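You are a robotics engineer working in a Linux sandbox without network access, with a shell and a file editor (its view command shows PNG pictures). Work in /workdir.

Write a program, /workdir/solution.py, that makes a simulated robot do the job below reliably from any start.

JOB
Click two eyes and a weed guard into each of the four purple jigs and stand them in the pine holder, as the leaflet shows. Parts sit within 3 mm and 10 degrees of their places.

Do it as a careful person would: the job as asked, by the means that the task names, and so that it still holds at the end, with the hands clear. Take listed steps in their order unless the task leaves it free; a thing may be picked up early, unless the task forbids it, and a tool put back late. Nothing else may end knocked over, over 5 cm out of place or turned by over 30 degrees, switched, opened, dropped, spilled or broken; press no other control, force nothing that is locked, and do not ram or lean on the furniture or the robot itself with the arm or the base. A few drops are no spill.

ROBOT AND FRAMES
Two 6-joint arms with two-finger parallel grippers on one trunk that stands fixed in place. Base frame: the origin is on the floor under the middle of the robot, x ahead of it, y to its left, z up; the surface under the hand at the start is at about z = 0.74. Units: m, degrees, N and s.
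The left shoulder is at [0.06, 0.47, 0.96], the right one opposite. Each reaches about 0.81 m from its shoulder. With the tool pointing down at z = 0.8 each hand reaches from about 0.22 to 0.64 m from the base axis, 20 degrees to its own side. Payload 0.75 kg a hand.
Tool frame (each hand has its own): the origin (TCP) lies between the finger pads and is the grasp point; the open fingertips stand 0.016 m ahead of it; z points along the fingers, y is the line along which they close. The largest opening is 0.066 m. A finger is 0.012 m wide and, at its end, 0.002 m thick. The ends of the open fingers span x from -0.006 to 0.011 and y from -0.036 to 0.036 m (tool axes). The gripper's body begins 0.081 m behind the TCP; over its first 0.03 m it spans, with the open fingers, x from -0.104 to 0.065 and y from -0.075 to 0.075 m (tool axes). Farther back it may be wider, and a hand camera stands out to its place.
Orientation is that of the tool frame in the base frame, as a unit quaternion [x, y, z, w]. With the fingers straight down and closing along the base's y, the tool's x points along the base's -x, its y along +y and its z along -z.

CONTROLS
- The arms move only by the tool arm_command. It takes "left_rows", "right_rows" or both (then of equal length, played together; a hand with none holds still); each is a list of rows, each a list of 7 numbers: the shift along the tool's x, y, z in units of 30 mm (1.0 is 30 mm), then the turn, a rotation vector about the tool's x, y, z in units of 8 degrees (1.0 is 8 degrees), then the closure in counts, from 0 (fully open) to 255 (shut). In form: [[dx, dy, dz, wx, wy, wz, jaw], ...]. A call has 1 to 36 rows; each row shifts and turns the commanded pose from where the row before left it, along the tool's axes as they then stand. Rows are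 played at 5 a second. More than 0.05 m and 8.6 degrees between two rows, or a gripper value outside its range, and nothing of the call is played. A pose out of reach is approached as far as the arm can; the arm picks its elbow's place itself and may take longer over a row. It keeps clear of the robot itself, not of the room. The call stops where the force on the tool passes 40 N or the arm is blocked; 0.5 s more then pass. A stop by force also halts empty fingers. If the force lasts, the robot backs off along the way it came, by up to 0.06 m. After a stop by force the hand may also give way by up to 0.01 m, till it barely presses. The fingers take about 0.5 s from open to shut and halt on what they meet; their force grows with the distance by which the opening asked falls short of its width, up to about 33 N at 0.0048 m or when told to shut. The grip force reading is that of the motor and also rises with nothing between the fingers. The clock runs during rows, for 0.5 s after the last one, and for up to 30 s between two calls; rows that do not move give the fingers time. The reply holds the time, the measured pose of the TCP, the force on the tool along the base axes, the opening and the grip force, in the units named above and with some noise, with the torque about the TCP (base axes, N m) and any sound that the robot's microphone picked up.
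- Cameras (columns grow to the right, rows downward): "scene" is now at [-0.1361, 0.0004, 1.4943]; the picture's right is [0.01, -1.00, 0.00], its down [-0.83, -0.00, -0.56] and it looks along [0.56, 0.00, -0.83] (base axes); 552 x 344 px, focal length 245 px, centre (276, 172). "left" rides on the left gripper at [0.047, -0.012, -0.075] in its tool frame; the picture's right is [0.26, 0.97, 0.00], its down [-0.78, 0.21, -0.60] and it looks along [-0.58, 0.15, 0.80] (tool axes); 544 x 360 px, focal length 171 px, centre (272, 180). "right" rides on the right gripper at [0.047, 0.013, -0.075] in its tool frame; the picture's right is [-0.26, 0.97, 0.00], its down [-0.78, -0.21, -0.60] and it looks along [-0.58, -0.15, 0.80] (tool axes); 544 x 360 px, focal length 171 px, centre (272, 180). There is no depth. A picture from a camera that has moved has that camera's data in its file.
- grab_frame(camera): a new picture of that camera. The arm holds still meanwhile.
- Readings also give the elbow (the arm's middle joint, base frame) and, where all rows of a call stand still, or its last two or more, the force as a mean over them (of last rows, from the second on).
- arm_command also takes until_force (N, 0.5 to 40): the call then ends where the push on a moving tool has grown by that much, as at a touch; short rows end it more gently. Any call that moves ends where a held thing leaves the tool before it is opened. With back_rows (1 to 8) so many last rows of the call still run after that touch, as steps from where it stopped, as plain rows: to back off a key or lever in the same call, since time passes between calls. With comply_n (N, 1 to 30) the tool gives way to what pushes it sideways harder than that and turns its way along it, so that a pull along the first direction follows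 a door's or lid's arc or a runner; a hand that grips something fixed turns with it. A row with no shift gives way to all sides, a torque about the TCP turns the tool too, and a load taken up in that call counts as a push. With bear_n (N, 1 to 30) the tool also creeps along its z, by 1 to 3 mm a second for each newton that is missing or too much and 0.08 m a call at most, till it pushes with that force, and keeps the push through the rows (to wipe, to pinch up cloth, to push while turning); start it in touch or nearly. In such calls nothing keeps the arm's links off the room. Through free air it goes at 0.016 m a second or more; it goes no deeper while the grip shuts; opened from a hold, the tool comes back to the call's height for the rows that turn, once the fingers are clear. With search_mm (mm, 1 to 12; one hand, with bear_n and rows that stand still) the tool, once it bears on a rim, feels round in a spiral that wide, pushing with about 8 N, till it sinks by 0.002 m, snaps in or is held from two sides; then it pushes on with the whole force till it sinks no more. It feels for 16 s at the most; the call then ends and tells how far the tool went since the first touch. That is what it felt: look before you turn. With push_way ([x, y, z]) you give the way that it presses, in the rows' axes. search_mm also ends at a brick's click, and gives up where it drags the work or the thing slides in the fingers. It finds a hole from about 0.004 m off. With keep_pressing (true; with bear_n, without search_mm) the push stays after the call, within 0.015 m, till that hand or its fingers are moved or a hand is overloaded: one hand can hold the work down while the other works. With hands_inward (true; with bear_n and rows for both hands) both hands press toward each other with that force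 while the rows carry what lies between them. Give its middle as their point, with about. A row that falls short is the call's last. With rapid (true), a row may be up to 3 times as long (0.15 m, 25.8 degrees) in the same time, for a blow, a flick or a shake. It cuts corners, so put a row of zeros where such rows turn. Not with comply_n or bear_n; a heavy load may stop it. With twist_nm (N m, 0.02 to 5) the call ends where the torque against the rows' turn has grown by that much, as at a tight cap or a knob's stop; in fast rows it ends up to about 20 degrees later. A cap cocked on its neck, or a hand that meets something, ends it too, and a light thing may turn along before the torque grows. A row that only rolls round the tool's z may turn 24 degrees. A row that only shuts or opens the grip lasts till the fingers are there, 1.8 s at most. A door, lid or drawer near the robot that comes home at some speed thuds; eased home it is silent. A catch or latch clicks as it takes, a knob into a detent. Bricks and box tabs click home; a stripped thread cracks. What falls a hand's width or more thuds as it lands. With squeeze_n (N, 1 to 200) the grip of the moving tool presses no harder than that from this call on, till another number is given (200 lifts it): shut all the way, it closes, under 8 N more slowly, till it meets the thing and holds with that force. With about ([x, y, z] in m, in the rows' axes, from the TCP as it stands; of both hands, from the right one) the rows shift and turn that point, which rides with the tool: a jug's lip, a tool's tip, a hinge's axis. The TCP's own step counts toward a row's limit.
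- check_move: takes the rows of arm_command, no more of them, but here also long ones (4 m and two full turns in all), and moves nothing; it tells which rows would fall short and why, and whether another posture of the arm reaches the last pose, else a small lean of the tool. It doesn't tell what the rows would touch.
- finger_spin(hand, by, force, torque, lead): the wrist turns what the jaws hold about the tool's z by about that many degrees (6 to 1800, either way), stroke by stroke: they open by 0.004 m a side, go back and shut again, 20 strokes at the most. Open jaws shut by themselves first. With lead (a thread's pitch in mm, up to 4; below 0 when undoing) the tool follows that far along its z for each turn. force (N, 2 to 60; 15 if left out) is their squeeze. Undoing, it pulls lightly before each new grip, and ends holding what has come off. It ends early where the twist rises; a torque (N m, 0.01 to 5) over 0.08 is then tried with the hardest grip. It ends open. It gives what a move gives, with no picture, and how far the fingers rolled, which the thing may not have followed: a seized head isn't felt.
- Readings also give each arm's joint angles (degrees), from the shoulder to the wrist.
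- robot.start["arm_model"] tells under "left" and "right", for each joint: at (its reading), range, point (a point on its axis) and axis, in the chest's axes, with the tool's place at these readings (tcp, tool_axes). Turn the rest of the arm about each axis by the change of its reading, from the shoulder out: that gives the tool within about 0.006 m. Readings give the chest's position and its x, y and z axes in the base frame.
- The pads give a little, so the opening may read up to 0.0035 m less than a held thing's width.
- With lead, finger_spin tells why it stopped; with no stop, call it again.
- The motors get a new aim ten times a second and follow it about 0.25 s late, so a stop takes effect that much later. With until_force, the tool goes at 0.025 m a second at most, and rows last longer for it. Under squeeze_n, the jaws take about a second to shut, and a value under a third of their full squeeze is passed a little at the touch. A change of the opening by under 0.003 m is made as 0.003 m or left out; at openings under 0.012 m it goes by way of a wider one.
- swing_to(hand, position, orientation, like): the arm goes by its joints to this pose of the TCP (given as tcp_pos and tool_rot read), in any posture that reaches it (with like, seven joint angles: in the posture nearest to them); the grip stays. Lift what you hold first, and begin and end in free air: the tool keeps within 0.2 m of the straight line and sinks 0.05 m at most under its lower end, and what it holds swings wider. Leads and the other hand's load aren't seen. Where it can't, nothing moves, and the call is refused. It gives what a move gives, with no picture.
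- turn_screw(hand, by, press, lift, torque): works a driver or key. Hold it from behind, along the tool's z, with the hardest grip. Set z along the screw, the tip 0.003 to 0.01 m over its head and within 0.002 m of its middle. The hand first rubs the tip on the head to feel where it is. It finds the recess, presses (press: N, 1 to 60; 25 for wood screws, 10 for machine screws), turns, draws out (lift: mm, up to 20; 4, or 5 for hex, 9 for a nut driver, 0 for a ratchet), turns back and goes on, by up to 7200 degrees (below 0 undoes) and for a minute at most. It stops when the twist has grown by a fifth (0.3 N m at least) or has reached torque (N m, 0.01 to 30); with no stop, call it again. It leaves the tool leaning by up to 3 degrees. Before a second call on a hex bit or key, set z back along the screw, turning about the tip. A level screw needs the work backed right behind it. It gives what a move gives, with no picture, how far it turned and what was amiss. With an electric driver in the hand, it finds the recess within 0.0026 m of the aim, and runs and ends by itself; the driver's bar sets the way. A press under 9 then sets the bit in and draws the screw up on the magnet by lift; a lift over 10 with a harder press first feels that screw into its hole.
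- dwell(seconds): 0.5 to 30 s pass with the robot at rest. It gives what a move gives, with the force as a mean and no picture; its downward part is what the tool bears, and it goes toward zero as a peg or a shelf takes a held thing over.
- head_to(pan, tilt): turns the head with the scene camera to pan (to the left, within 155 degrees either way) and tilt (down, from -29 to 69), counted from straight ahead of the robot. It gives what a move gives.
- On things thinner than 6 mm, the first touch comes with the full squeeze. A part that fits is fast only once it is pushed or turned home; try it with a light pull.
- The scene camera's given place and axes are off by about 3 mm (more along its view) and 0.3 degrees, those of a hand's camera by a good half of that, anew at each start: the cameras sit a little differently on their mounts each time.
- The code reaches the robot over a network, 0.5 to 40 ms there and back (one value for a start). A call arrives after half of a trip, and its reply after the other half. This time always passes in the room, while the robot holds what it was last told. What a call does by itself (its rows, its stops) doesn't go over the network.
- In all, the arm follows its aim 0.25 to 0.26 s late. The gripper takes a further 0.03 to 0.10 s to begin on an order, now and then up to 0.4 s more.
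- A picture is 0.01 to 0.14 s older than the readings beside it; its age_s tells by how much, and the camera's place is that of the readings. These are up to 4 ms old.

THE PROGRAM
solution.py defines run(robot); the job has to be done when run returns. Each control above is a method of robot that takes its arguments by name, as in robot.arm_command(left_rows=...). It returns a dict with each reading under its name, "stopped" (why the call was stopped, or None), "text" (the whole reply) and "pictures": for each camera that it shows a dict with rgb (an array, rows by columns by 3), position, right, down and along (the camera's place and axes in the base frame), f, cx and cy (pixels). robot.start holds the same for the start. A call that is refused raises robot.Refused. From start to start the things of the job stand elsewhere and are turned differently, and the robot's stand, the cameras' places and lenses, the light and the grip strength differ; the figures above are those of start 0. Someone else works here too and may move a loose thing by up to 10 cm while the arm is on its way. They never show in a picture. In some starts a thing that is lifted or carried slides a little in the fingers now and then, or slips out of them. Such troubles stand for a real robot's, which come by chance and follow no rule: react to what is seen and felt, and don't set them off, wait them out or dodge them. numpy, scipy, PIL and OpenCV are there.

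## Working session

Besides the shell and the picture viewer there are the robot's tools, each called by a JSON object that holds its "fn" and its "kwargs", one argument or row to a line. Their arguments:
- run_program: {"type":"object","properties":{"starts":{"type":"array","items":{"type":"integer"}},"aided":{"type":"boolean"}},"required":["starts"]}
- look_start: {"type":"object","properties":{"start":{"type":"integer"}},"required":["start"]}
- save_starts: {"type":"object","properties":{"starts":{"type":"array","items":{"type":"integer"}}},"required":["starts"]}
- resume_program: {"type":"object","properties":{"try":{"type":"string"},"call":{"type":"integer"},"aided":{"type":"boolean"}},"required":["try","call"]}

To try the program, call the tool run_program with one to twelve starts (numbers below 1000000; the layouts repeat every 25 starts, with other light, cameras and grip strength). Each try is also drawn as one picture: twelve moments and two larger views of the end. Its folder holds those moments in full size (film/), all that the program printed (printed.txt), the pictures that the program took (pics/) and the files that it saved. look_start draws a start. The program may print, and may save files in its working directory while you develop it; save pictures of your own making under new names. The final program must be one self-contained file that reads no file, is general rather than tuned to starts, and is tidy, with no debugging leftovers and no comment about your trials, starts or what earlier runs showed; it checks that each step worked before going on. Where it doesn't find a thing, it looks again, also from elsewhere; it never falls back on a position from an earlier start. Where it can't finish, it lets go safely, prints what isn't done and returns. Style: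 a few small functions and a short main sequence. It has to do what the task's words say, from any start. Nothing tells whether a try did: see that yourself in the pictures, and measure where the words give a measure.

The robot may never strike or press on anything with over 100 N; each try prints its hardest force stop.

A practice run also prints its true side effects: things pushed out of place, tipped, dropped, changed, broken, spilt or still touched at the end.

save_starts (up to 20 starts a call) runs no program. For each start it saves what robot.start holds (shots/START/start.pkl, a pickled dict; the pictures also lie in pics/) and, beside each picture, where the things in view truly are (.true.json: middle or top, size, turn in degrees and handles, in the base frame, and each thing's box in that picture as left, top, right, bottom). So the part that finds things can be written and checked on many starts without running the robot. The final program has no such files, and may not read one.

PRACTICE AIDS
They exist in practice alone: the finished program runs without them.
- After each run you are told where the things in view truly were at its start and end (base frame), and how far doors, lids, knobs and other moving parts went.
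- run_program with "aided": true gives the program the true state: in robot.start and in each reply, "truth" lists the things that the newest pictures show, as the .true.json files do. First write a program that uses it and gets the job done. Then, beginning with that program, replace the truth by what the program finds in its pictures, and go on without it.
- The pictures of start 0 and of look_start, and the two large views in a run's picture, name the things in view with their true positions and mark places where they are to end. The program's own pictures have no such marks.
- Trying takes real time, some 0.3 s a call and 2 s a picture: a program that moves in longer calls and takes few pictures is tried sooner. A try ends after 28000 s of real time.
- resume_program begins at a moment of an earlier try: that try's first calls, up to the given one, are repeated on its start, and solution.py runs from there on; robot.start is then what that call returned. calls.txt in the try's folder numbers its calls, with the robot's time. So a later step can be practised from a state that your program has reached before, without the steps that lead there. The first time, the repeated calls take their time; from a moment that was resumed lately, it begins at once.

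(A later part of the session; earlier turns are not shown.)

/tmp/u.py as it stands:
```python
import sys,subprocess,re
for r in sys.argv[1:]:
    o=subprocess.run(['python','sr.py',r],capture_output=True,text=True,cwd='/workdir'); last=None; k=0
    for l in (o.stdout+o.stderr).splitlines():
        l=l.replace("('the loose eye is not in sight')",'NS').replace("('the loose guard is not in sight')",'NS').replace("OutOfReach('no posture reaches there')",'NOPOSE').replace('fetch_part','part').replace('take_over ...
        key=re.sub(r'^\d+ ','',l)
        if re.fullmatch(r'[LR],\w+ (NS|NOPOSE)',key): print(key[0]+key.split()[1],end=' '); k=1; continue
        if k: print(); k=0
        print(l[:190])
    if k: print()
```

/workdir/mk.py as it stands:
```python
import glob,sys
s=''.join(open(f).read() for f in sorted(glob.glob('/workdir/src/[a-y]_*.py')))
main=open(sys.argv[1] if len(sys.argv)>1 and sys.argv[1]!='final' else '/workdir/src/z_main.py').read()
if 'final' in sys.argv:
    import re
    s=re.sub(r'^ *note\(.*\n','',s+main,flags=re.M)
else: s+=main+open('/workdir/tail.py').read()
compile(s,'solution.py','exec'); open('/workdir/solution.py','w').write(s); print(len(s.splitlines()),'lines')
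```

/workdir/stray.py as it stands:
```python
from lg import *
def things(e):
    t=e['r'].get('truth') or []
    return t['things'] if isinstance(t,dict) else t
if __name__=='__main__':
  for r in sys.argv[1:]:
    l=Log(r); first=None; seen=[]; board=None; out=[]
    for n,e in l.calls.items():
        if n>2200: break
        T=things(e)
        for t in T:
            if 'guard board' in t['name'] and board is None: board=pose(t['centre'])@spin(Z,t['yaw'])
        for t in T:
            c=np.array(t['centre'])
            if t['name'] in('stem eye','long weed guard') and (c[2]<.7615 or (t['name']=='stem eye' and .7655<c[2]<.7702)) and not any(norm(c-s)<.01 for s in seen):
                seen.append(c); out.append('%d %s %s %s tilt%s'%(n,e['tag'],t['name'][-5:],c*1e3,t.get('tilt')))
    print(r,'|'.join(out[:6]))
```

```bash
cd /workdir && python /tmp/u.py 034_start105 034_start119 034_start121 034_start123
```

```text
== 034_start105
2 fetch_jig: width 22.50
20 part:R,guard width 4.50 LOST right guard {d 549 -39 743 t90}
45 R,guard 71 0.15 [539 -45 744] grip [90 28.] [118 14.] 7 80 0.13 [531 -53 744] OutOfReach('the right arm cannot reach tha {d 549 -42 743 t90}
69 R,guard 75 0.10 [536 -46 744] grip [90 28.] [118 19.] 12 82 0.11 [530 -56 744] ground -2.99 there [ 1.8 2.6 -1.1] ground 0.91 there [-2.2 2.7 0.9] width 4.50 regain 0.10 0.62 [ 9.8 26 ] s
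110 put_away:R
110 lay_down:R lay [ 492 -374 756.] [-26 -93 -25.] 0.00 {d 487 -395 743 t90}
122 R,guard 78 0.04 [486 -376 744] 91 0.04 [478 -404 744] grip [90 28.] [62 4.] 33 91 0.07 [475 -402 744] NS
134 R,guard 57 0.05 [543 -324 744] 69 0.03 [534 -359 744] grip [90 28.] [62 0.] 21 89 0.07 [525 -355 744] ground 1.38 there [-0.2 -0.7 -0.1] width 4.50 slant [62 0.] 0.89 0.57
162 fit:R,guard p2.08 p0.84 p0.63 p0.69 p0.89 p0.69 p0.79 p0.92 p-0.36 fitted 0.77 0.09 heard: snap
205 part:R,eye width 11.50 LOST right eye {e 576 -58 746 t90}
232 R,eye 61 0.14 [577 -69 744] grip [93 32.] [-61  4.] -3 69 0.09 [580 -53 744] 56 0.07 [581 -64 756] NS
244 R,eye grip [94 32.] [-62  4.] -3 68 0.12 [577 -57 744] NS
256 R,eye 57 0.15 [578 -64 744] grip [95 32.] [-63  5.] -4 70 0.09 [573 -70 756] NS
268 R,eye 57 0.13 [577 -69 744] grip [92 32.] [-60  2.] -2 69 0.08 [580 -54 744] NS
282 R,eye 57 0.15 [578 -68 744] grip [95 32.] [-63  0.] -3 74 0.10 [579 -55 744] NS
RNOPOSE 
303 part:R,eye width 11.50 LOST right eye {e 577 -58 746 t90}
329 R,eye 81 0.20 [556 -36 744] 59 0.10 [574 -70 744] grip [175 28.] [156  3.] 16 77 0.18 [557 -38 744] ground 3.05 there [2 0.2 1 ] ground 0.39 there [0.7 0.4 0.3] width 11.50 slant [157  3
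362 put_away:R
362 lay_down:R lay [ 512 -422 747.] [ 2 -96 -28.] 0.00
374 R,eye 69 0.08 [524 -408 744] grip [86 28.] [58 2.] 107 59 0.12 [531 -404 744] ground 11.51 there [-1 -0.5 -0.9] width 11.20 slant [57 2.] 0.62 0.52
409 put_away:R
409 lay_down:R lay [ 464 -394 747.] [-54 -64 55.] 0.00
421 R,eye 84 0.18 [466 -381 744] grip [52 28.] [24 1.] 79 84 0.16 [475 -384 744] ground 5.92 there [-0.2 -1.2 -0.1] width 11.50 slant [24 1.] 0.82 0.35
442 put_away:R p7.00 p6.88 p6.42 p6.37 p6.51 p6.39 p6.28 p6.64 p6.44 p6.54 p6.33 p6.32 p0.78 p0.50
== 034_start119
2 fetch_jig: width 22.80
23 part:R,guard width 4.60 !thud41 LOST right guard {d 501 27 743 t90}
47 R,guard 60 0.04 [482 62 744] 60 0.04 [447 43 744] 60 0.04 [494 47 744] 63 0.04 [506 19 744] ('there is no room for the fingers')
54 R,guard 66 0.03 [485 67 744] grip [90 36.] [-54  3.] -4 OutOfReach('the right arm cannot reach tha
63 over:R width 7.20
88 L,guard 89 0.06 [500 30 744] 61 0.17 [471 80 768] grip [90 20.] [110  4.] 16 72 0.08 [494 47 744] 85 0.12 [457  4 744] ground -1.58 there [ 0.4 1.4 -0.1] width 4.60 slant [111  1.] 0.85 0
117 put_away:L
117 lay_down:L lay [384 -26 746.] [-36 -93 -3.] 0.00 {d 381 -49 750 t73}
129 over:L width 22.40
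151 R,guard 71 0.15 [379 -58 744] grip [90 0.] [90 0.] 8 77 0.15 [381 -55 744] ground -2.29 there [ 1.1 0.1 -0 ] width 4.20 regain 0.29 0.43 [22 20.3] slant [-71  1.] 0.66 0.78
177 put_away:R
177 lay_down:R lay [ 540 -374 744.] [-100  1  8.] 0.00 {d 527 -380 743 t90}
186 R,guard 89 0.10 [535 -383 744] grip [90 36.] [54 0.] 54 83 0.12 [548 -438 744] 88 0.07 [524 -362 744] ground -0.71 there [ 0.8 -1.1 0.5] width 4.20 slant [53 1.] 0.88 0.67
213 fit:R,guard p0.91 p-0.42 p-0.44 p-0.96 p-1.02 p-1.45 p-1.53 p-2.76 fitted 0.75 0.15 heard: snap
247 part:R,eye width 11.40 !thud267 LOST right eye
272 R,eye 57 0.02 [475 68 768] 74 0.17 [482 58 744] ('there is no room for the fingers')
279 R,eye 81 0.16 [482 58 744] grip [171 40.] [-146  7.] -2 75 0.14 [481 48 744] ground -3.56 there [ 3.6 -2.6 -3.7] ground 0.32 there [-2.2 -3.2 2.1] width 1.90 Missed('the grip on the eye 
328 over:R width 7.20
350 L,eye 70 0.17 [485 57 744] ('there is no room for the fingers')
357 over:L width 22.80
387 R,eye 65 0.03 [476 68 768] 84 0.17 [485 60 744] ('there is no room for the fingers')
394 R,eye 58 0.02 [474 70 768] 81 0.16 [484 62 744] ('there is no room for the fingers')
401 over:R width 7.20
428 L,eye 77 0.18 [485 57 744] ('there is no room for the fingers')
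435 over:L width 22.80
== 034_start121
2 fetch_jig: width 22.50
27 part:R,guard width 4.60 LOST right guard {d 426 49 767 t97}
55 R,guard grip [90 40.] [50 2.] 49 NS
69 R,guard grip [90 40.] [50 3.] 52 57 0.35 [425 64 768] NS
81 over:R width 7.10
111 L,guard grip [90 48.] [42 1.] 19 NS
120 over:L width 22.50
RNS RNS RNS 
165 R,guard grip [90 36.] [54 3.] 49 NS
RNS RNS 
191 R,guard grip [90 40.] [50 1.] 55 56 0.34 [426 65 768] NS
205 over:R width 7.40
LNS 
236 L,guard grip [90 8.] [82 3.] 47 NS
245 over:L regain 0.61 0.74 [1.6 3.5] width 22.50
278 part:R,eye width 11.50 LOST right eye {e 442 -2 745 t180}
306 R,eye 77 0.20 [440 -5 744] grip [177 36.] [146  2.] 21 81 0.21 [442 -3 744] ground 5.05 there [2.7 0.8 2.1] ground 0.31 there [2 1.2 1.4] width 11.50 slant [146  2.] 0.76 0.56
336 put_away:R
336 lay_down:R lay [ 472 -382 747.] [-36 92 -12.] 0.00 {e 469 -379 746 t90}
347 R,eye 65 0.06 [465 -376 744] grip [90 28.] [62 1.] 26 NS
357 R,eye 62 0.04 [464 -378 744] grip [79 28.] [51 0.] 26 NS
366 R,eye 62 0.05 [464 -377 744] grip [82 28.] [54 1.] 25 ground 0.93 there [ 0.2 -1  0.1] width 11.50 slant [53 2.] 0.62 0.39
396 put_away:R
396 lay_down:R lay [ 548 -394 747.] [-47 -69 55.] 0.00 {e 552 -392 744 t49}
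409 R,eye 83 0.15 [550 -392 744] grip [52 28.] [24 2.] 80 81 0.17 [554 -390 744] ground 2.88 there [1.7 1.4 0.9] ground -0.04 there [1 0.9 0.4] width 11.30 slant [25 5.] 0.83 0.37
446 put_away:R p6.34 p6.07 p1.66 p0.27
== 034_start123
2 fetch_jig: width 22.60
24 part:R,guard width 4.80 !thud40 LOST right guard {d 576 15 743 t90}
46 over:R ('the hand does not get to its mark')
78 over:R width 7.20
108 L,guard 80 0.23 [570 15 744] 60 0.04 [547 57 768] ('there is no room for the fingers')
115 L,guard 80 0.23 [570 15 744] ('there is no room for the fingers')
122 over:L width 22.60
147 R,guard 71 0.11 [564 15 744] ('there is no room for the fingers')
154 over:R width 7.00 regain 0.57 0.85 [ 1.7 26.4]
191 L,guard 81 0.23 [572 14 744] ('there is no room for the fingers')
198 L,guard 87 0.23 [570 12 744] ('there is no room for the fingers')
205 over:L ('the hand does not get to its mark')
240 over:L width 22.60
262 R,guard ('there is no room for the fingers')
269 part:R,eye width 11.50 LOST right eye
293 R,eye 77 0.24 [528 -5 768] grip [176 48.] [135  3.] 14 68 0.13 [512  6 768] ground 1.68 there [ 2.7 -3.9 3 ] ground -1.32 there [ 0.4 -0.3 0.5] width 0.00 Missed('the grip on the eye fai
339 R,eye 65 0.24 [531 -2 768] grip [170 48.] [141  3.] 15 74 0.16 [515  6 768] ground -0.53 there [ 1 -1.8 1.2] ground 2.00 there [ 2.4 -2.6 2.8] width 2.20 Missed('the grip on the eye fail
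384 over:R width 7.20
407 L,eye 59 0.21 [529  2 768] grip [169 48.] [143  4.] 18 NS
417 over:L width 22.60
443 R,eye 68 0.22 [531 -4 768] grip [173 48.] [139  2.] 15 74 0.15 [516  8 768] ground 0.16 there [ 1.6 -2.5 1.9] ground -0.15 there [ 1.3 -1  1.6] !stop476 ('the right arm was stopped: stop
481 R,eye 77 0.19 [524 -2 768] grip [176 48.] [135  2.] 31 75 0.13 [525 -18 768] ground -2.27 there [0.9 1.4 0.7] width 2.20 Missed('the grip on the eye failed') {e 528 -5 765 t180}
510 over:R width 7.20
```

```bash
cd /workdir && cp -r src old/src8 && python mk.py && cat sm.py sr.py
```

```text
1822 lines
# compact per-step summary of a run
from lg import *
def summary(run,only=None):
    l=Log(run); seg=[]
    for e in l.log:
        if e['kind']=='note' and e['text']=='begin': seg.append(dict(tag=e['tag'],n=e['n'],al=0,notes=[],sc=[],push=[],ins=[]))
        elif not seg: continue
        elif e['kind']=='note':
            t=e['text']
            if t.startswith('align'): seg[-1]['al']+=1; seg[-1]['last']=t[6:]; seg[-1]['p']=0
            elif t.startswith(('way','width')): pass
            elif t.startswith('push'):
                w=t.split(); 
                if not seg[-1].get('p'): seg[-1]['push'].append('')
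                seg[-1]['p']=1; seg[-1]['push'][-1]='d%.0f l%.1f f%.0f%s'%(float(w[1]),float(w[2]),float(w[3]),'*' if 'snap' in t else '')
            else: seg[-1]['notes'].append(t[:90])
        elif e['kind']=='call':
            x=[y for y in e['extra'] if y!='taken' and y!='heard: snap' and 'so far' not in y]
            if x: seg[-1]['notes'].append(('%d:%s'%(e['n'],x))[:110])
        elif e['fn']=='inspect': seg[-1]['ins'].append(e['score'])
        else: seg[-1]['sc'].append(e['score'])
    for s in seg:
        if only is None or only(s): print(s['n'],s['tag'],'al%d'%s['al'],'sc%.2f'%min(s['sc'] or [9]),'in%.2f'%min(s['ins'] or [9]),'|'.join(s['push']),' '.join(s['notes']))
    return l
if __name__=='__main__':
    for r in sys.argv[1:]: print(r); summary(r)
# compact summary of retrieval steps
from lg import *
from stray import things
def loose(e):
    return [t for t in things(e) if t['name'] in('stem eye','long weed guard') and (t['tilt']>15 or t['centre'][2]<.76) and t['centre'][2]<.777]
def sr(run,a=0,b=1e9):
    l=Log(run); out=[]; last=''
    for e in l.log:
        if not a<=e['n']<=b: continue
        if e['kind']=='call':
            for t in loose(e)[:1]:
                s='{%s %d %d %d t%d}'%(t['name'][-1],*np.round(np.array(t['centre'])*1e3),t['tilt'])
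                if s!=last and out and e['control']=='grab_frame' and 'scene' in l.files[e['n']]: out[-1].append(s); last=s
            x=' '.join(e['extra'])
            if out and ('stopped' in x or 'thud' in x): out[-1].append('!'+('F' if 'force' in x else 'thud' if 'thud' in x else 'stop')+str(e['n']))
        elif e['kind']=='note':
            t=e['text']
            if t=='begin': out.append([str(e['n']),e['tag'].replace('fetch_stray:','').replace('right','R').replace('left','L')])
            elif not out or t.startswith(('align','way')): pass
            elif t.startswith('speck'):
                if float(t.split()[1])>.55: out[-1].append(t[8:].replace('. ',' ').replace('.]',']').replace('  ',' ').replace('[ ','['))
            elif t.startswith('push'): out[-1].append('p'+t.split()[2])
            else: out[-1].append(t.replace('EXC Trouble','').replace('EXC ','').replace('. ',' ').replace('  ',' ')[:42])
    for o in out: print(' '.join(o))
    return l
if __name__=='__main__':
    for r in sys.argv[1:]:
        r=r.split(':'); print('==',r[0]); sr(r[0],*map(int,r[1:]))
```

{"fn": "run_program", "kwargs": {
  "starts": [203,205,207,208,209,211,212,214,215,216,217,219],
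  "aided": false
}}

```text
start 203: the program ran to its end; ended at 3369 s after 2480 calls; force stops 1, the hardest at 40 N; side effects: none; picture: runs/035_start203/film.png
truly, at the start (base frame, m): pine jig holder middle [0.477, 0.034, 0.756], turned 42.0 degrees; musky jig middle [0.412, 0.337, 0.764], turned -80.0 degrees; musky jig middle [0.455, 0.338, 0.764], turned -85.0 degrees; musky jig middle [0.504, 0.35, 0.764], turned -78.0 degrees; musky jig middle [0.548, 0.351, 0.764], turned -83.0 degrees; stem eye middle [0.423, -0.181, 0.763], turned -111.0 degrees; stem eye middle [0.475, -0.201, 0.763], turned -111.0 degrees; long weed guard middle [0.542, -0.221, 0.785], turned -111.0 degrees; stem eye middle [0.409, -0.218, 0.763], turned -111.0 degrees; stem eye middle [0.46, -0.238, 0.763], turned -111.0 degrees; long weed guard middle [0.526, -0.262, 0.785], turned -111.0 degrees; stem eye middle [0.394, -0.255, 0.763], turned -111.0 degrees; stem eye middle [0.445, -0.275, 0.763], turned -111.0 degrees; long weed guard middle [0.51, -0.303, 0.785], turned -111.0 degrees; stem eye middle [0.379, -0.292, 0.763], turned -111.0 degrees; stem eye middle [0.431, -0.313, 0.763], turned -111.0 degrees
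truly, at the end (base frame, m): pine jig holder middle [0.477, 0.034, 0.756], turned 42.0 degrees; musky jig middle [0.395, -0.033, 0.779], turned 131.0 degrees; musky jig middle [0.552, 0.108, 0.779], turned 131.0 degrees; musky jig middle [0.497, 0.063, 0.779], turned 130.0 degrees; musky jig middle [0.445, 0.016, 0.779], turned 133.0 degrees; stem eye middle [0.475, -0.003, 0.771], turned 133.0 degrees; long weed guard middle [0.449, 0.013, 0.795], turned 95.0 degrees; jig board middle [0.472, 0.346, 0.747], turned -82.0 degrees; eye and guard board middle [0.459, -0.269, 0.752], turned -113.0 degrees; towel tray middle [0.485, -0.707, 0.751], turned -90.0 degrees
A step failed: the guard does not click in
A step failed: the grip on the guard failed
A step failed: the hand does not get to its mark
A step failed: the grip on the guard failed
A step failed: the loose guard is not in sight
A step failed: there is no room for the fingers
A step failed: there is no room for the fingers
A step failed: there is no room for the fingers
A step failed: the loose guard is not in sight
A step failed: the right arm cannot reach that far
A step failed: the loose guard is not in sight
A step failed: the loose guard is not in sight
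A step failed: the right arm was stopped: stopped in row 1 (right hand): the force on the tool passed its limit at 40 N (the readings are from after the stop); the commanded pose is now the measured one
A step failed: the right arm cannot reach that far
A step failed: the hand does not get to its mark
A step failed: the left arm was stopped: stopped in row 15 (left hand): the held thing left the tool; the commanded pose is now the measured one
A step failed: the hand does not get to its mark
A step failed: the hand does not get to its mark
A step failed: the jig does not stand right
All four jigs stand in the holder with their eyes and guards.
calls 2480

start 205: the program ran to its end; ended at 1687 s after 1255 calls; force stops 0; side effects: none; picture: runs/035_start205/film.png
truly, at the start (base frame, m): pine jig holder middle [0.582, 0.08, 0.756], turned -169.0 degrees; musky jig middle [0.534, 0.373, 0.764], turned -67.0 degrees; musky jig middle [0.576, 0.384, 0.764], turned -72.0 degrees; musky jig middle [0.621, 0.407, 0.764], turned -65.0 degrees; musky jig middle [0.663, 0.417, 0.764], turned -70.0 degrees; stem eye middle [0.482, -0.135, 0.763], turned -75.0 degrees; stem eye middle [0.535, -0.12, 0.763], turned -75.0 degrees; long weed guard middle [0.6, -0.096, 0.785], turned -75.0 degrees; stem eye middle [0.492, -0.173, 0.763], turned -75.0 degrees; stem eye middle [0.545, -0.159, 0.763], turned -75.0 degrees; long weed guard middle [0.612, -0.138, 0.785], turned -75.0 degrees; stem eye middle [0.503, -0.212, 0.763], turned -75.0 degrees; long weed guard middle [0.624, -0.18, 0.785], turned -75.0 degrees; stem eye middle [0.514, -0.25, 0.763], turned -75.0 degrees; long weed guard middle [0.636, -0.223, 0.785], turned -75.0 degrees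; eye and guard board middle [0.56, -0.175, 0.752], turned -75.0 degrees
truly, at the end (base frame, m): pine jig holder middle [0.582, 0.08, 0.756], turned -169.0 degrees; musky jig middle [0.686, 0.094, 0.779], turned -79.0 degrees; musky jig middle [0.618, 0.079, 0.779], turned -78.0 degrees; musky jig middle [0.55, 0.065, 0.779], turned -78.0 degrees; musky jig middle [0.48, 0.051, 0.779], turned -81.0 degrees; stem eye middle [0.67, 0.126, 0.771], turned -79.0 degrees; stem eye middle [0.602, 0.111, 0.771], turned -78.0 degrees; stem eye middle [0.534, 0.097, 0.771], turned -78.0 degrees; long weed guard middle [0.549, 0.07, 0.795], turned -143.0 degrees; stem eye middle [0.466, 0.083, 0.771], turned -81.0 degrees; long weed guard middle [0.479, 0.055, 0.795], turned -146.0 degrees; jig board middle [0.59, 0.396, 0.747], turned -69.0 degrees; towel tray middle [0.585, -0.657, 0.751], turned -90.0 degrees; eye and guard board middle [0.561, -0.177, 0.752], turned -75.0 degrees
All four jigs stand in the holder with their eyes and guards.
calls 1255

start 207: the program ran to its end; ended at 1930 s after 1416 calls; force stops 0; side effects: none; picture: runs/035_start207/film.png
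truly, at the start (base frame, m): pine jig holder middle [0.525, -0.017, 0.756], turned -167.0 degrees; musky jig middle [0.43, 0.292, 0.764], turned -99.0 degrees; musky jig middle [0.472, 0.28, 0.764], turned -104.0 degrees; musky jig middle [0.521, 0.275, 0.764], turned -97.0 degrees; musky jig middle [0.563, 0.262, 0.764], turned -102.0 degrees; stem eye middle [0.442, -0.216, 0.763], turned -83.0 degrees; stem eye middle [0.447, -0.255, 0.763], turned -83.0 degrees; stem eye middle [0.502, -0.249, 0.763], turned -83.0 degrees; long weed guard middle [0.571, -0.238, 0.785], turned -83.0 degrees; stem eye middle [0.452, -0.295, 0.763], turned -83.0 degrees; stem eye middle [0.507, -0.288, 0.763], turned -83.0 degrees; long weed guard middle [0.576, -0.282, 0.785], turned -83.0 degrees; stem eye middle [0.457, -0.335, 0.763], turned -83.0 degrees; stem eye middle [0.511, -0.328, 0.763], turned -83.0 degrees; long weed guard middle [0.582, -0.326, 0.785], turned -83.0 degrees; eye and guard board middle [0.514, -0.267, 0.752], turned -83.0 degrees
truly, at the end (base frame, m): pine jig holder middle [0.515, 0.065, 0.756], turned -159.0 degrees; musky jig middle [0.616, 0.098, 0.779], turned -69.0 degrees; musky jig middle [0.484, 0.047, 0.779], turned -70.0 degrees; musky jig middle [0.55, 0.073, 0.779], turned -69.0 degrees; musky jig middle [0.42, 0.022, 0.779], turned -69.0 degrees; long weed guard middle [0.615, 0.103, 0.795], turned -133.0 degrees; long weed guard middle [0.483, 0.051, 0.795], turned -134.0 degrees; long weed guard middle [0.548, 0.078, 0.795], turned -133.0 degrees; stem eye middle [0.4, 0.05, 0.771], turned -69.0 degrees; long weed guard middle [0.419, 0.026, 0.795], turned -82.0 degrees; jig board middle [0.49, 0.282, 0.747], turned -101.0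 degrees; eye and guard board middle [0.512, -0.269, 0.752], turned -84.0 degrees; towel tray middle [0.535, -0.707, 0.751], turned -90.0 degrees
A step failed: a thing is not where it was expected
All four jigs stand in the holder with their eyes and guards.
calls 1416

start 208: the program ran to its end; ended at 1872 s after 1319 calls; force stops 0; side effects: none; picture: runs/035_start208/film.png
truly, at the start (base frame, m): pine jig holder middle [0.536, 0.112, 0.756], turned 78.0 degrees; musky jig middle [0.374, 0.438, 0.764], turned -99.0 degrees; musky jig middle [0.416, 0.425, 0.764], turned -104.0 degrees; musky jig middle [0.466, 0.42, 0.764], turned -97.0 degrees; musky jig middle [0.507, 0.407, 0.764], turned -102.0 degrees; stem eye middle [0.374, -0.122, 0.763], turned -87.0 degrees; stem eye middle [0.429, -0.12, 0.763], turned -87.0 degrees; long weed guard middle [0.498, -0.11, 0.785], turned -87.0 degrees; stem eye middle [0.376, -0.162, 0.763], turned -87.0 degrees; stem eye middle [0.431, -0.159, 0.763], turned -87.0 degrees; long weed guard middle [0.5, -0.154, 0.785], turned -87.0 degrees; stem eye middle [0.378, -0.202, 0.763], turned -87.0 degrees; stem eye middle [0.433, -0.199, 0.763], turned -87.0 degrees; long weed guard middle [0.503, -0.198, 0.785], turned -87.0 degrees; stem eye middle [0.38, -0.242, 0.763], turned -87.0 degrees; stem eye middle [0.435, -0.239, 0.763], turned -87.0 degrees
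truly, at the end (base frame, m): pine jig holder middle [0.536, 0.112, 0.756], turned 78.0 degrees; musky jig middle [0.538, 0.148, 0.779], turned 167.0 degrees; musky jig middle [0.552, 0.216, 0.779], turned 168.0 degrees; musky jig middle [0.523, 0.08, 0.779], turned 168.0 degrees; musky jig middle [0.506, 0.012, 0.779], turned 168.0 degrees; stem eye middle [0.555, 0.064, 0.771], turned 168.0 degrees; long weed guard middle [0.527, 0.079, 0.795], turned 119.0 degrees; stem eye middle [0.538, -0.004, 0.771], turned 168.0 degrees; long weed guard middle [0.511, 0.011, 0.795], turned 127.0 degrees; jig board middle [0.434, 0.427, 0.747], turned -101.0 degrees; towel tray middle [0.485, -0.607, 0.751], turned -90.0 degrees; eye and guard board middle [0.432, -0.187, 0.752], turned -88.0 degrees
All four jigs stand in the holder with their eyes and guards.
calls 1319

start 209: the program ran to its end; ended at 2300 s after 1708 calls; force stops 0; side effects: none; picture: runs/035_start209/film.png
truly, at the start (base frame, m): pine jig holder middle [0.519, 0.068, 0.756], turned 12.0 degrees; musky jig middle [0.483, 0.436, 0.764], turned -89.0 degrees; musky jig middle [0.527, 0.431, 0.764], turned -94.0 degrees; musky jig middle [0.576, 0.435, 0.764], turned -87.0 degrees; musky jig middle [0.62, 0.43, 0.764], turned -92.0 degrees; stem eye middle [0.443, -0.12, 0.763], turned -101.0 degrees; long weed guard middle [0.567, -0.138, 0.785], turned -101.0 degrees; stem eye middle [0.436, -0.159, 0.763], turned -101.0 degrees; stem eye middle [0.49, -0.17, 0.763], turned -101.0 degrees; long weed guard middle [0.559, -0.181, 0.785], turned -101.0 degrees; stem eye middle [0.428, -0.198, 0.763], turned -101.0 degrees; long weed guard middle [0.551, -0.224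, 0.785], turned -101.0 degrees; stem eye middle [0.421, -0.238, 0.763], turned -101.0 degrees; long weed guard middle [0.542, -0.267, 0.785], turned -101.0 degrees; eye and guard board middle [0.496, -0.191, 0.752], turned -101.0 degrees
truly, at the end (base frame, m): pine jig holder middle [0.519, 0.068, 0.756], turned 12.0 degrees; musky jig middle [0.619, 0.096, 0.779], turned 101.0 degrees; musky jig middle [0.483, 0.068, 0.779], turned 101.0 degrees; musky jig middle [0.415, 0.052, 0.779], turned 101.0 degrees; musky jig middle [0.552, 0.08, 0.779], turned 102.0 degrees; stem eye middle [0.616, 0.061, 0.771], turned -79.0 degrees; long weed guard middle [0.62, 0.092, 0.795], turned 24.0 degrees; stem eye middle [0.499, 0.036, 0.771], turned 101.0 degrees; long weed guard middle [0.484, 0.064, 0.795], turned 21.0 degrees; stem eye middle [0.55, 0.045, 0.771], turned 102.0 degrees; long weed guard middle [0.553, 0.076, 0.795], turned 56.0 degrees; jig board middle [0.544, 0.436, 0.747], turned -91.0 degrees; towel tray middle [0.535, -0.657, 0.751], turned -90.0 degrees; eye and guard board middle [0.5, -0.188, 0.752], turned -101.0 degrees; jig leaflet middle [0.803, 0.176, 0.873], turned -92.0 degrees
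A step failed: the right arm cannot reach that far
A step failed: the hand does not get to its mark
A step failed: the hand does not get to its mark
All four jigs stand in the holder with their eyes and guards.
calls 1708

start 211: the program ran to its end; ended at 1841 s after 1279 calls; force stops 0; side effects: none; picture: runs/035_start211/film.png
truly, at the start (base frame, m): pine jig holder middle [0.571, 0.056, 0.756], turned 81.0 degrees; musky jig middle [0.466, 0.399, 0.764], turned -108.0 degrees; musky jig middle [0.506, 0.38, 0.764], turned -113.0 degrees; musky jig middle [0.554, 0.368, 0.764], turned -106.0 degrees; musky jig middle [0.593, 0.349, 0.764], turned -111.0 degrees; stem eye middle [0.454, -0.192, 0.763], turned -100.0 degrees; stem eye middle [0.446, -0.231, 0.763], turned -100.0 degrees; stem eye middle [0.439, -0.27, 0.763], turned -100.0 degrees; stem eye middle [0.432, -0.31, 0.763], turned -100.0 degrees; jig board middle [0.524, 0.38, 0.747], turned -110.0 degrees; eye and guard board middle [0.507, -0.262, 0.752], turned -100.0 degrees
truly, at the end (base frame, m): pine jig holder middle [0.571, 0.056, 0.756], turned 81.0 degrees; musky jig middle [0.559, 0.022, 0.779], turned 169.0 degrees; musky jig middle [0.58, 0.162, 0.779], turned 172.0 degrees; musky jig middle [0.551, -0.046, 0.779], turned 172.0 degrees; musky jig middle [0.57, 0.093, 0.779], turned 171.0 degrees; stem eye middle [0.594, 0.025, 0.771], turned 170.0 degrees; long weed guard middle [0.563, 0.022, 0.795], turned 106.0 degrees; stem eye middle [0.612, 0.148, 0.771], turned 172.0 degrees; long weed guard middle [0.584, 0.162, 0.795], turned 108.0 degrees; stem eye middle [0.586, -0.042, 0.771], turned 172.0 degrees; long weed guard middle [0.556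, -0.047, 0.795], turned 125.0 degrees; stem eye middle [0.603, 0.079, 0.771], turned 171.0 degrees; long weed guard middle [0.575, 0.092, 0.795], turned 124.0 degrees; jig board middle [0.524, 0.38, 0.747], turned -110.0 degrees; eye and guard board middle [0.507, -0.262, 0.752], turned -100.0 degrees; towel tray middle [0.535, -0.707, 0.751], turned -90.0 degrees
A step failed: the jig does not stand right
All four jigs stand in the holder with their eyes and guards.
calls 1279

start 212: the program ran to its end; ended at 2894 s after 2273 calls; force stops 0; side effects: none; picture: runs/035_start212/film.png
truly, at the start (base frame, m): pine jig holder middle [0.467, 0.049, 0.756], turned 34.0 degrees; musky jig middle [0.431, 0.373, 0.764], turned -80.0 degrees; musky jig middle [0.474, 0.374, 0.764], turned -85.0 degrees; musky jig middle [0.523, 0.386, 0.764], turned -78.0 degrees; musky jig middle [0.566, 0.387, 0.764], turned -83.0 degrees; stem eye middle [0.367, -0.213, 0.763], turned -73.0 degrees; stem eye middle [0.419, -0.197, 0.763], turned -73.0 degrees; stem eye middle [0.379, -0.252, 0.763], turned -73.0 degrees; stem eye middle [0.431, -0.235, 0.763], turned -73.0 degrees; long weed guard middle [0.497, -0.213, 0.785], turned -73.0 degrees; stem eye middle [0.391, -0.29, 0.763], turned -73.0 degrees; stem eye middle [0.443, -0.274, 0.763], turned -73.0 degrees; long weed guard middle [0.511, -0.255, 0.785], turned -73.0 degrees; stem eye middle [0.403, -0.328, 0.763], turned -73.0 degrees; stem eye middle [0.455, -0.312, 0.763], turned -73.0 degrees; long weed guard middle [0.524, -0.297, 0.785], turned -73.0 degrees
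truly, at the end (base frame, m): pine jig holder middle [0.467, 0.049, 0.756], turned 34.0 degrees; musky jig middle [0.549, 0.114, 0.779], turned 123.0 degrees; musky jig middle [0.435, 0.034, 0.779], turned 123.0 degrees; musky jig middle [0.491, 0.075, 0.779], turned 123.0 degrees; musky jig middle [0.377, -0.007, 0.779], turned 124.0 degrees; stem eye middle [0.56, 0.08, 0.771], turned 123.0 degrees; long weed guard middle [0.551, 0.11, 0.795], turned 80.0 degrees; stem eye middle [0.403, -0.031, 0.771], turned 124.0 degrees; long weed guard middle [0.379, -0.011, 0.795], turned 148.0 degrees; jig board middle [0.491, 0.382, 0.747], turned -82.0 degrees; eye and guard board middle [0.44, -0.258, 0.752], turned -75.0 degrees; towel tray middle [0.485, -0.707, 0.751], turned -90.0 degrees
A step failed: the hand does not get to its mark
A step failed: the hand does not get to its mark
A step failed: a thing has slid in the fingers
A step failed: the hand does not get to its mark
All four jigs stand in the holder with their eyes and guards.
calls 2273

start 214: the program ran to its end; ended at 2235 s after 1506 calls; force stops 0; side effects: none; picture: runs/035_start214/film.png
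truly, at the start (base frame, m): pine jig holder middle [0.548, 0.063, 0.756], turned -83.0 degrees; musky jig middle [0.453, 0.376, 0.764], turned -95.0 degrees; musky jig middle [0.495, 0.367, 0.764], turned -100.0 degrees; musky jig middle [0.545, 0.366, 0.764], turned -93.0 degrees; musky jig middle [0.588, 0.356, 0.764], turned -98.0 degrees; stem eye middle [0.424, -0.195, 0.763], turned -83.0 degrees; stem eye middle [0.429, -0.234, 0.763], turned -83.0 degrees; long weed guard middle [0.552, -0.216, 0.785], turned -83.0 degrees; stem eye middle [0.434, -0.274, 0.763], turned -83.0 degrees; jig board middle [0.513, 0.37, 0.747], turned -97.0 degrees; eye and guard board middle [0.496, -0.246, 0.752], turned -83.0 degrees
truly, at the end (base frame, m): pine jig holder middle [0.548, 0.063, 0.756], turned -83.0 degrees; musky jig middle [0.56, 0.028, 0.779], turned 7.0 degrees; musky jig middle [0.567, -0.041, 0.779], turned 7.0 degrees; musky jig middle [0.463, 0.572, 0.757], turned 20.0 degrees; stem eye middle [0.532, -0.037, 0.771], turned 7.0 degrees; stem eye middle [0.534, -0.055, 0.771], turned 7.0 degrees; long weed guard middle [0.563, -0.042, 0.795], turned -55.0 degrees; stem eye middle [0.427, 0.571, 0.759], turned -41.0 degrees; long weed guard middle [0.606, -0.407, 0.743], turned 177.0 degrees; jig board middle [0.513, 0.37, 0.747], turned -97.0 degrees; eye and guard board middle [0.501, -0.246, 0.752], turned -81.0 degrees; towel tray middle [0.485, -0.707, 0.751], turned -90.0 degrees
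A step failed: the guard does not click in
A step failed: the grip on the guard failed
A step failed: a thing is not where it was expected
A step failed: the grip on the guard failed
A step failed: the loose guard is not in sight
A step failed: the loose guard is not in sight
A step failed: there is no room for the fingers
A step failed: the grip on the guard failed
A step failed: the loose guard is not in sight
A step failed: the loose guard is not in sight
A step failed: the loose guard is not in sight
A step failed: the loose guard is not in sight
A step failed: the loose guard is not in sight
A step failed: the loose guard is not in sight
A step failed: the loose guard is not in sight
A step failed: the loose guard is not in sight
A step failed: the loose guard is not in sight
A step failed: the loose guard is not in sight
A step failed: the loose guard is not in sight
A step failed: the loose guard is not in sight
A step failed: the loose guard is not in sight
A step failed: the loose guard is not in sight
A step failed: the loose guard is not in sight
A step failed: the loose guard is not in sight
A step failed: the loose guard is not in sight
A step failed: the loose guard is not in sight
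A step failed: the loose guard is not in sight
A step failed: the loose guard is not in sight
A step failed: the loose guard is not in sight
A step failed: the loose guard is not in sight
A step failed: the loose guard is not in sight
A step failed: the loose guard is not in sight
A dropped guard cannot be picked up
A step failed: no guard is left
Not done: 1 jigs are not finished and in the holder; 0 of those in it are not checked.
calls 1506

start 215: the program ran to its end; ended at 1801 s after 1367 calls; force stops 0; side effects: none; picture: runs/035_start215/film.png
truly, at the start (base frame, m): pine jig holder middle [0.581, 0.031, 0.756], turned -99.0 degrees; musky jig middle [0.471, 0.338, 0.764], turned -101.0 degrees; musky jig middle [0.512, 0.324, 0.764], turned -106.0 degrees; musky jig middle [0.561, 0.317, 0.764], turned -99.0 degrees; musky jig middle [0.603, 0.303, 0.764], turned -104.0 degrees; eye and guard board middle [0.524, -0.257, 0.752], turned -94.0 degrees
truly, at the end (base frame, m): pine jig holder middle [0.581, 0.031, 0.756], turned -99.0 degrees; musky jig middle [0.594, 0.065, 0.779], turned -8.0 degrees; musky jig middle [0.581, -0.004, 0.779], turned -9.0 degrees; musky jig middle [0.603, 0.135, 0.779], turned -9.0 degrees; stem eye middle [0.562, 0.079, 0.771], turned -8.0 degrees; stem eye middle [0.559, 0.061, 0.771], turned -8.0 degrees; long weed guard middle [0.59, 0.066, 0.795], turned -71.0 degrees; long weed guard middle [0.576, -0.003, 0.795], turned -73.0 degrees; stem eye middle [0.571, 0.15, 0.771], turned -9.0 degrees; stem eye middle [0.568, 0.132, 0.771], turned -9.0 degrees; long weed guard middle [0.598, 0.136, 0.795], turned -53.0 degrees; jig board middle [0.53, 0.325, 0.747], turned -103.0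 degrees; eye and guard board middle [0.525, -0.259, 0.752], turned -93.0 degrees; towel tray middle [0.535, -0.707, 0.751], turned -90.0 degrees
All four jigs stand in the holder with their eyes and guards.
calls 1367

start 216: the program ran to its end; ended at 1588 s after 1145 calls; force stops 0; side effects: none; picture: runs/035_start216/film.png
truly, at the start (base frame, m): pine jig holder middle [0.384, 0.069, 0.756], turned -58.0 degrees; musky jig middle [0.327, 0.377, 0.764], turned -83.0 degrees; musky jig middle [0.37, 0.376, 0.764], turned -88.0 degrees; musky jig middle [0.42, 0.385, 0.764], turned -81.0 degrees; musky jig middle [0.463, 0.384, 0.764], turned -86.0 degrees; stem eye middle [0.311, -0.174, 0.763], turned -94.0 degrees; stem eye middle [0.366, -0.178, 0.763], turned -94.0 degrees; long weed guard middle [0.436, -0.176, 0.785], turned -94.0 degrees; stem eye middle [0.309, -0.214, 0.763], turned -94.0 degrees; stem eye middle [0.364, -0.218, 0.763], turned -94.0 degrees; long weed guard middle [0.433, -0.22, 0.785], turned -94.0 degrees; stem eye middle [0.306, -0.254, 0.763], turned -94.0 degrees; stem eye middle [0.361, -0.258, 0.763], turned -94.0 degrees; long weed guard middle [0.431, -0.264, 0.785], turned -94.0 degrees; stem eye middle [0.304, -0.294, 0.763], turned -94.0 degrees; stem eye middle [0.358, -0.298, 0.763], turned -94.0 degrees
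truly, at the end (base frame, m): pine jig holder middle [0.384, 0.069, 0.756], turned -58.0 degrees; musky jig middle [0.445, -0.017, 0.779], turned 31.0 degrees; musky jig middle [0.37, 0.103, 0.779], turned 31.0 degrees; musky jig middle [0.334, 0.16, 0.779], turned 31.0 degrees; musky jig middle [0.407, 0.044, 0.779], turned 32.0 degrees; stem eye middle [0.411, -0.027, 0.771], turned 31.0 degrees; long weed guard middle [0.441, -0.02, 0.795], turned -16.0 degrees; stem eye middle [0.345, 0.077, 0.771], turned 31.0 degrees; long weed guard middle [0.366, 0.101, 0.795], turned -8.0 degrees; stem eye middle [0.374, 0.033, 0.771], turned 32.0 degrees; long weed guard middle [0.404, 0.041, 0.795], turned 19.0 degrees; jig board middle [0.387, 0.383, 0.747], turned -85.0 degrees; towel tray middle [0.385, -0.657, 0.751], turned -90.0 degrees; eye and guard board middle [0.372, -0.242, 0.752], turned -94.0 degrees
All four jigs stand in the holder with their eyes and guards.
calls 1145

start 217: the program ran to its end; ended at 1569 s after 1124 calls; force stops 0; side effects: none; picture: runs/035_start217/film.png
truly, at the start (base frame, m): pine jig holder middle [0.473, -0.028, 0.756], turned 163.0 degrees; musky jig middle [0.434, 0.343, 0.764], turned -70.0 degrees; musky jig middle [0.477, 0.351, 0.764], turned -75.0 degrees; musky jig middle [0.523, 0.371, 0.764], turned -68.0 degrees; musky jig middle [0.566, 0.379, 0.764], turned -73.0 degrees; stem eye middle [0.39, -0.246, 0.763], turned -68.0 degrees; stem eye middle [0.441, -0.225, 0.763], turned -68.0 degrees; long weed guard middle [0.503, -0.193, 0.785], turned -68.0 degrees; stem eye middle [0.405, -0.283, 0.763], turned -68.0 degrees; stem eye middle [0.456, -0.262, 0.763], turned -68.0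 degrees; long weed guard middle [0.52, -0.234, 0.785], turned -68.0 degrees; stem eye middle [0.421, -0.32, 0.763], turned -68.0 degrees; stem eye middle [0.471, -0.299, 0.763], turned -68.0 degrees; long weed guard middle [0.537, -0.274, 0.785], turned -68.0 degrees; long weed guard middle [0.554, -0.315, 0.785], turned -68.0 degrees; eye and guard board middle [0.473, -0.277, 0.752], turned -68.0 degrees
truly, at the end (base frame, m): pine jig holder middle [0.473, -0.028, 0.756], turned 163.0 degrees; musky jig middle [0.506, -0.045, 0.779], turned -108.0 degrees; musky jig middle [0.573, -0.064, 0.779], turned -108.0 degrees; musky jig middle [0.372, -0.004, 0.779], turned -108.0 degrees; musky jig middle [0.439, -0.023, 0.779], turned -107.0 degrees; stem eye middle [0.508, -0.009, 0.771], turned -108.0 degrees; stem eye middle [0.575, -0.029, 0.771], turned -108.0 degrees; stem eye middle [0.391, 0.026, 0.771], turned -108.0 degrees; stem eye middle [0.374, 0.032, 0.771], turned -108.0 degrees; long weed guard middle [0.373, 0.001, 0.795], turned 154.0 degrees; stem eye middle [0.44, 0.012, 0.771], turned -107.0 degrees; long weed guard middle [0.44, -0.019, 0.795], turned 159.0 degrees; jig board middle [0.492, 0.362, 0.747], turned -72.0 degrees; eye and guard board middle [0.472, -0.279, 0.752], turned -68.0 degrees; towel tray middle [0.485, -0.707, 0.751], turned -90.0 degrees
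All four jigs stand in the holder with their eyes and guards.
calls 1124

start 219: the program ran to its end; ended at 2604 s after 1928 calls; force stops 0; side effects: none; picture: runs/035_start219/film.png
truly, at the start (base frame, m): pine jig holder middle [0.427, 0.103, 0.756], turned 23.0 degrees; musky jig middle [0.355, 0.42, 0.764], turned -70.0 degrees; musky jig middle [0.398, 0.429, 0.764], turned -75.0 degrees; musky jig middle [0.444, 0.449, 0.764], turned -68.0 degrees; musky jig middle [0.487, 0.458, 0.764], turned -73.0 degrees; stem eye middle [0.354, -0.101, 0.763], turned -103.0 degrees; stem eye middle [0.407, -0.114, 0.763], turned -103.0 degrees; long weed guard middle [0.477, -0.124, 0.785], turned -103.0 degrees; stem eye middle [0.345, -0.14, 0.763], turned -103.0 degrees; stem eye middle [0.398, -0.152, 0.763], turned -103.0 degrees; long weed guard middle [0.467, -0.166, 0.785], turned -103.0 degrees; stem eye middle [0.389, -0.191, 0.763], turned -103.0 degrees; long weed guard middle [0.457, -0.209, 0.785], turned -103.0 degrees; jig leaflet middle [0.729, 0.192, 0.873], turned -87.0 degrees; jig board middle [0.413, 0.439, 0.747], turned -72.0 degrees; eye and guard board middle [0.403, -0.174, 0.752], turned -103.0 degrees
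truly, at the end (base frame, m): pine jig holder middle [0.427, 0.103, 0.756], turned 23.0 degrees; musky jig middle [0.392, 0.095, 0.779], turned 113.0 degrees; musky jig middle [0.459, 0.121, 0.779], turned 113.0 degrees; musky jig middle [0.521, 0.151, 0.779], turned 114.0 degrees; musky jig middle [0.481, 0.295, 0.756], turned 36.0 degrees; stem eye middle [0.446, 0.285, 0.759], turned -21.0 degrees; long weed guard middle [0.452, -0.235, 0.767], turned -19.0 degrees; jig board middle [0.413, 0.439, 0.747], turned -72.0 degrees; towel tray middle [0.435, -0.607, 0.751], turned -90.0 degrees; jig leaflet middle [0.729, 0.192, 0.873], turned -87.0 degrees; eye and guard board middle [0.397, -0.18, 0.752], turned -104.0 degrees
A step failed: the hand does not get to its mark
A step failed: a thing has slid in the fingers
A step failed: the hand does not get to its mark
A step failed: the grip on the guard failed
A step failed: the grip on the guard failed
A step failed: the grip on the guard failed
A step failed: the grip on the guard failed
A step failed: the grip on the guard failed
A step failed: the grip on the guard failed
A step failed: the grip on the guard failed
A step failed: the grip on the guard failed
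A step failed: the grip on the guard failed
A step failed: the grip on the guard failed
A step failed: the right arm cannot reach that far
A step failed: the right arm cannot reach that far
A step failed: the hand does not get to its mark
A step failed: the grip on the guard failed
A step failed: the grip on the guard failed
A step failed: the right arm cannot reach that far
A step failed: the loose guard is not in sight
A step failed: the grip on the guard failed
A dropped guard cannot be picked up
A step failed: no guard is left
Not done: 1 jigs are not finished and in the holder; 0 of those in it are not checked.
calls 1928
```

```bash
cd /workdir && cat lg.py && python sm.py 035_start214 | cut -c1-230 | head -60
```

```text
from dev import *
import os
class Log:
    def __init__(s,run=''):
        if run and os.path.isdir('/workdir/runs/'+run): run='/workdir/runs/'+run
        s.dir=sorted(glob.glob('/workdir/runs/*%s*'%run if 'start' in run else '/workdir/runs/%s*'%run))[-1] if not os.path.isdir(run) else run
        s.log,s.cl=pickle.load(open(s.dir+'/log.pkl','rb'))
        s.calls={e['n']:e for e in s.log if e['kind']=='call'}
        s.looks=[e for e in s.log if e['kind'] in('track','search')]
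        fs=[f for f in sorted(glob.glob(s.dir+'/pics/*.png'),key=lambda f:int(os.path.basename(f).split('_')[0]))]
        g=[e for e in s.calls.values() if e['control']=='grab_frame']
        s.files=dict(zip([e['n'] for e in g],fs[-len(g):])) if g else {}
    def rgb(s,n): return cv2.imread(s.files[n])[...,::-1]
    def parts(s,e): return [Part(s.cl[k].astype(float),t,r) for k,t,r in e['parts']]
    def view(s,e):
        v=View(dict(s.calls[e['n']]['pic'],rgb=s.rgb(e['n'])),e['mount']); v.screens=e['screens']; return v
    def ov(s,e,w=140,h=140,scale=2.5,full=False):
        v=s.view(e); return overlay(v,[(s.parts(e),e['T'])],None if full else around(v,e['T'],w,h),scale,'%d %s %.2f'%(e['n'],e['tag'][:16],e['score']),s.rgb(e['n']))
    def show(s,a=0,b=1e9,only=None):
        for e in s.log:
            if not a<=e['n']<=b: continue
            if e['kind']=='note': print(e['n'],e['tag'],e['text'])
            elif e['kind']=='call':
                if e['extra'] not in ([],['taken']): print(e['n'],e['extra'])
            elif only is None or e['fn'] in only:
                d=gap(e['T0'] if e['kind']=='track' else e['T0'][0],e['T']); print(e['n'],' ',e['hand'][0],e['fn'][:4],'%.2f'%e['score'],(d[:3]*1e3).round(1),np.degrees(d[3:]).round().astype(int),(e['T'][:3,3]*1e3).round(1))
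np.set_printoptions(linewidth=220,suppress=True,precision=1)
035_start214
2 fetch_jig: al4 sc0.76 in0.74  
23 fetch_part:right,eye al4 sc0.89 in0.77  
39 fit:right,left eye al8 sc0.71 in0.63 d22 l-1.5 f19* fitted 0.75 0.08 heard: snap
76 take_over:right al7 sc0.79 in0.73  
103 take_over:left al4 sc0.79 in0.70  
122 fetch_part:right,eye al4 sc0.88 in0.83  
138 fit:right,right eye al12 sc0.67 in0.69 d14 l3.6 f18|d14 l4.2 f19|d22 l-2.1 f18* fitted 0.82 0.05 heard: snap
190 fetch_part:right,guard al5 sc0.91 in0.69  
210 fit:right,guard al3 sc0.70 in0.63 d30 l-0.8 f17* fitted 0.70 0.09 heard: snap
233 take_over:right al4 sc0.84 in0.78  
253 take_over:left al8 sc0.60 in0.69  
284 stand:left al7 sc0.57 in0.68  down [ 0.6 -0.1  2.1]
311 check_berth: al0 sc0.76 in9.00  view 0.76 0.86 [6, -1, 8] view 0.83 0.93 [-1, 2, 31] stands [ 0.7 -0.6  0.7 -0.2 -0.6  1.6]
316 fetch_jig: al4 sc0.82 in0.74  
336 fetch_part:right,eye al4 sc0.91 in0.84  
353 fit:right,left eye al4 sc0.76 in0.71 d34 l-1.8 f22* fitted 0.77 0.04 heard: snap
379 take_over:right al9 sc0.79 in0.78  
414 take_over:left al7 sc0.34 in0.75  
441 fetch_part:right,eye al5 sc0.89 in0.84  
460 fit:right,right eye al3 sc0.78 in0.77 d33 l-1.3 f24* fitted 0.80 0.06 heard: snap
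486 fetch_part:right,guard al4 sc0.87 in0.71  
502 fit:right,guard al6 sc0.17 in0.61 d14 l5.9 f9|d35 l0.2 f19* fitted 0.67 0.11 heard: snap
537 take_over:right al6 sc0.70 in0.65  
562 stand:right al3 sc0.94 in0.64  down [0.7 0.7 1.6]
576 check_berth: al0 sc0.76 in9.00  view 0.76 0.83 [1, 3, 15] view 0.89 0.82 [1, 5, 6] stands [-0.8 -0.1 -0.6 -0.4 -0.  -1.1]
580 fetch_jig: al5 sc0.78 in0.68  
604 fetch_part:right,eye al6 sc0.90 in0.77  
626 fit:right,left eye al7 sc0.76 in0.73 d26 l-0.2 f21* fitted 0.78 0.06 heard: snap
661 take_over:right al6 sc0.75 in0.69  
685 take_over:left al6 sc0.72 in0.68  
709 fetch_part:right,eye al7 sc0.90 in0.83  
734 fit:right,right eye al5 sc0.81 in0.73 d22 l-2.4 f19* fitted 0.85 0.05 heard: snap
762 fetch_part:right,guard al5 sc0.92 in0.68  
782 fit:right,guard al6 sc0.19 in0.56 d14 l5.4 f9|d39 l-0.1 f21* fitted 0.69 0.10 heard: snap
819 take_over:right al5 sc0.82 in0.72  
842 take_over:left al8 sc0.54 in0.70  
874 stand:left al6 sc0.51 in0.78  down [ 0.1  0.2 -0.5]
897 check_berth: al0 sc0.66 in9.00  view 0.66 0.86 [-2, 0, 10] view 0.87 0.87 [4, 0, 6] stands [-0.5  0.7 -0.2 -1.1  0.9 -0.4]
901 fetch_jig: al3 sc0.82 in0.71  
922 fetch_part:right,eye al3 sc0.92 in0.84  
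936 fit:right,left eye al4 sc0.70 in0.73 d22 l-2.6 f18* fitted 0.81 0.07 heard: snap
959 take_over:right al6 sc0.84 in0.73  
984 take_over:left al7 sc0.79 in0.73  
1013 fetch_part:right,eye al5 sc0.91 in0.83  
1031 fit:right,right eye al4 sc0.75 in0.68 d26 l-2.3 f20* fitted 0.79 0.07 heard: snap
1059 fetch_part:right,guard al5 sc0.84 in0.62  
1079 fit:right,guard al12 sc0.17 in0.44 d15 l2.6 f14|d77 l-7.6 f26 regain 0.44 0.57 [ 3.5 14.6] regain 0.57 0.73 [ 0.8 23.2] regain 0.53 0.69 [2.  3.4] regain 0.47 0.67 [3.1 2.5] EXC Trouble('the guard does not click in')
1144 put_away:right al7 sc0.87 in0.63 d14 l-2.5 f9 
1170 fetch_part:right,guard al3 sc0.47 in9.00  EXC Missed('the grip on the guard failed')
1185 fetch_part:right,guard al7 sc0.38 in9.00  EXC Trouble('a thing is not where it was expected')
1214 fetch_part:right,guard al4 sc0.43 in9.00  EXC Missed('the grip on the guard failed')
1234 fetch_stray:right,guard al0 sc0.00 in9.00  speck 0.23 0.05 [ 568. -257.  768.] EXC Trouble('the loose guard is not in sight')
1241 fetch_stray:right,guard al0 sc0.00 in9.00  speck 0.67 0.04 [ 571. -251.  756.] speck 0.65 0.08 [ 578. -298.  756.] grip [90.  4.] [94.  3.] -4 EXC Trouble('the loose guard is not in sight')
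1250 fetch_stray:right,guard al0 sc0.00 in9.00  speck 0.59 0.06 [ 571. -254.  768.] speck 0.63 0.03 [ 583. -267.  756.] speck 0.52 0.04 [ 574. -301.  768.] EXC Trouble('there is no room for the fingers')
1257 fetch_stray:right,guard al10 sc0.00 in9.00  speck 0.66 0.05 [ 568. -256.  768.] speck 0.61 0.07 [ 578. -302.  756.] grip [90.  8.] [98.  3.] -3 speck 0.75 0.03 [ 574. -293.  756.] ground 13.77 there [-6.2 -3.3  0.7] ground -0
1305 fetch_stray:right,guard al0 sc0.00 in9.00  speck 0.65 0.04 [ 576. -301.  768.] grip [90. 16.] [74.  1.] 1000 EXC Trouble('the loose guard is not in sight')
1314 fetch_stray:right,guard al0 sc0.00 in9.00  speck 0.67 0.04 [ 572. -303.  768.] grip [90.  8.] [82.  3.] 1000 EXC Trouble('the loose guard is not in sight')
1323 fetch_stray:right,guard al0 sc0.00 in9.00  speck 0.55 0.04 [ 575. -301.  768.] EXC Trouble('the loose guard is not in sight')
1330 fetch_stray:right,guard al0 sc0.00 in9.00  EXC Trouble('the loose guard is not in sight')
```

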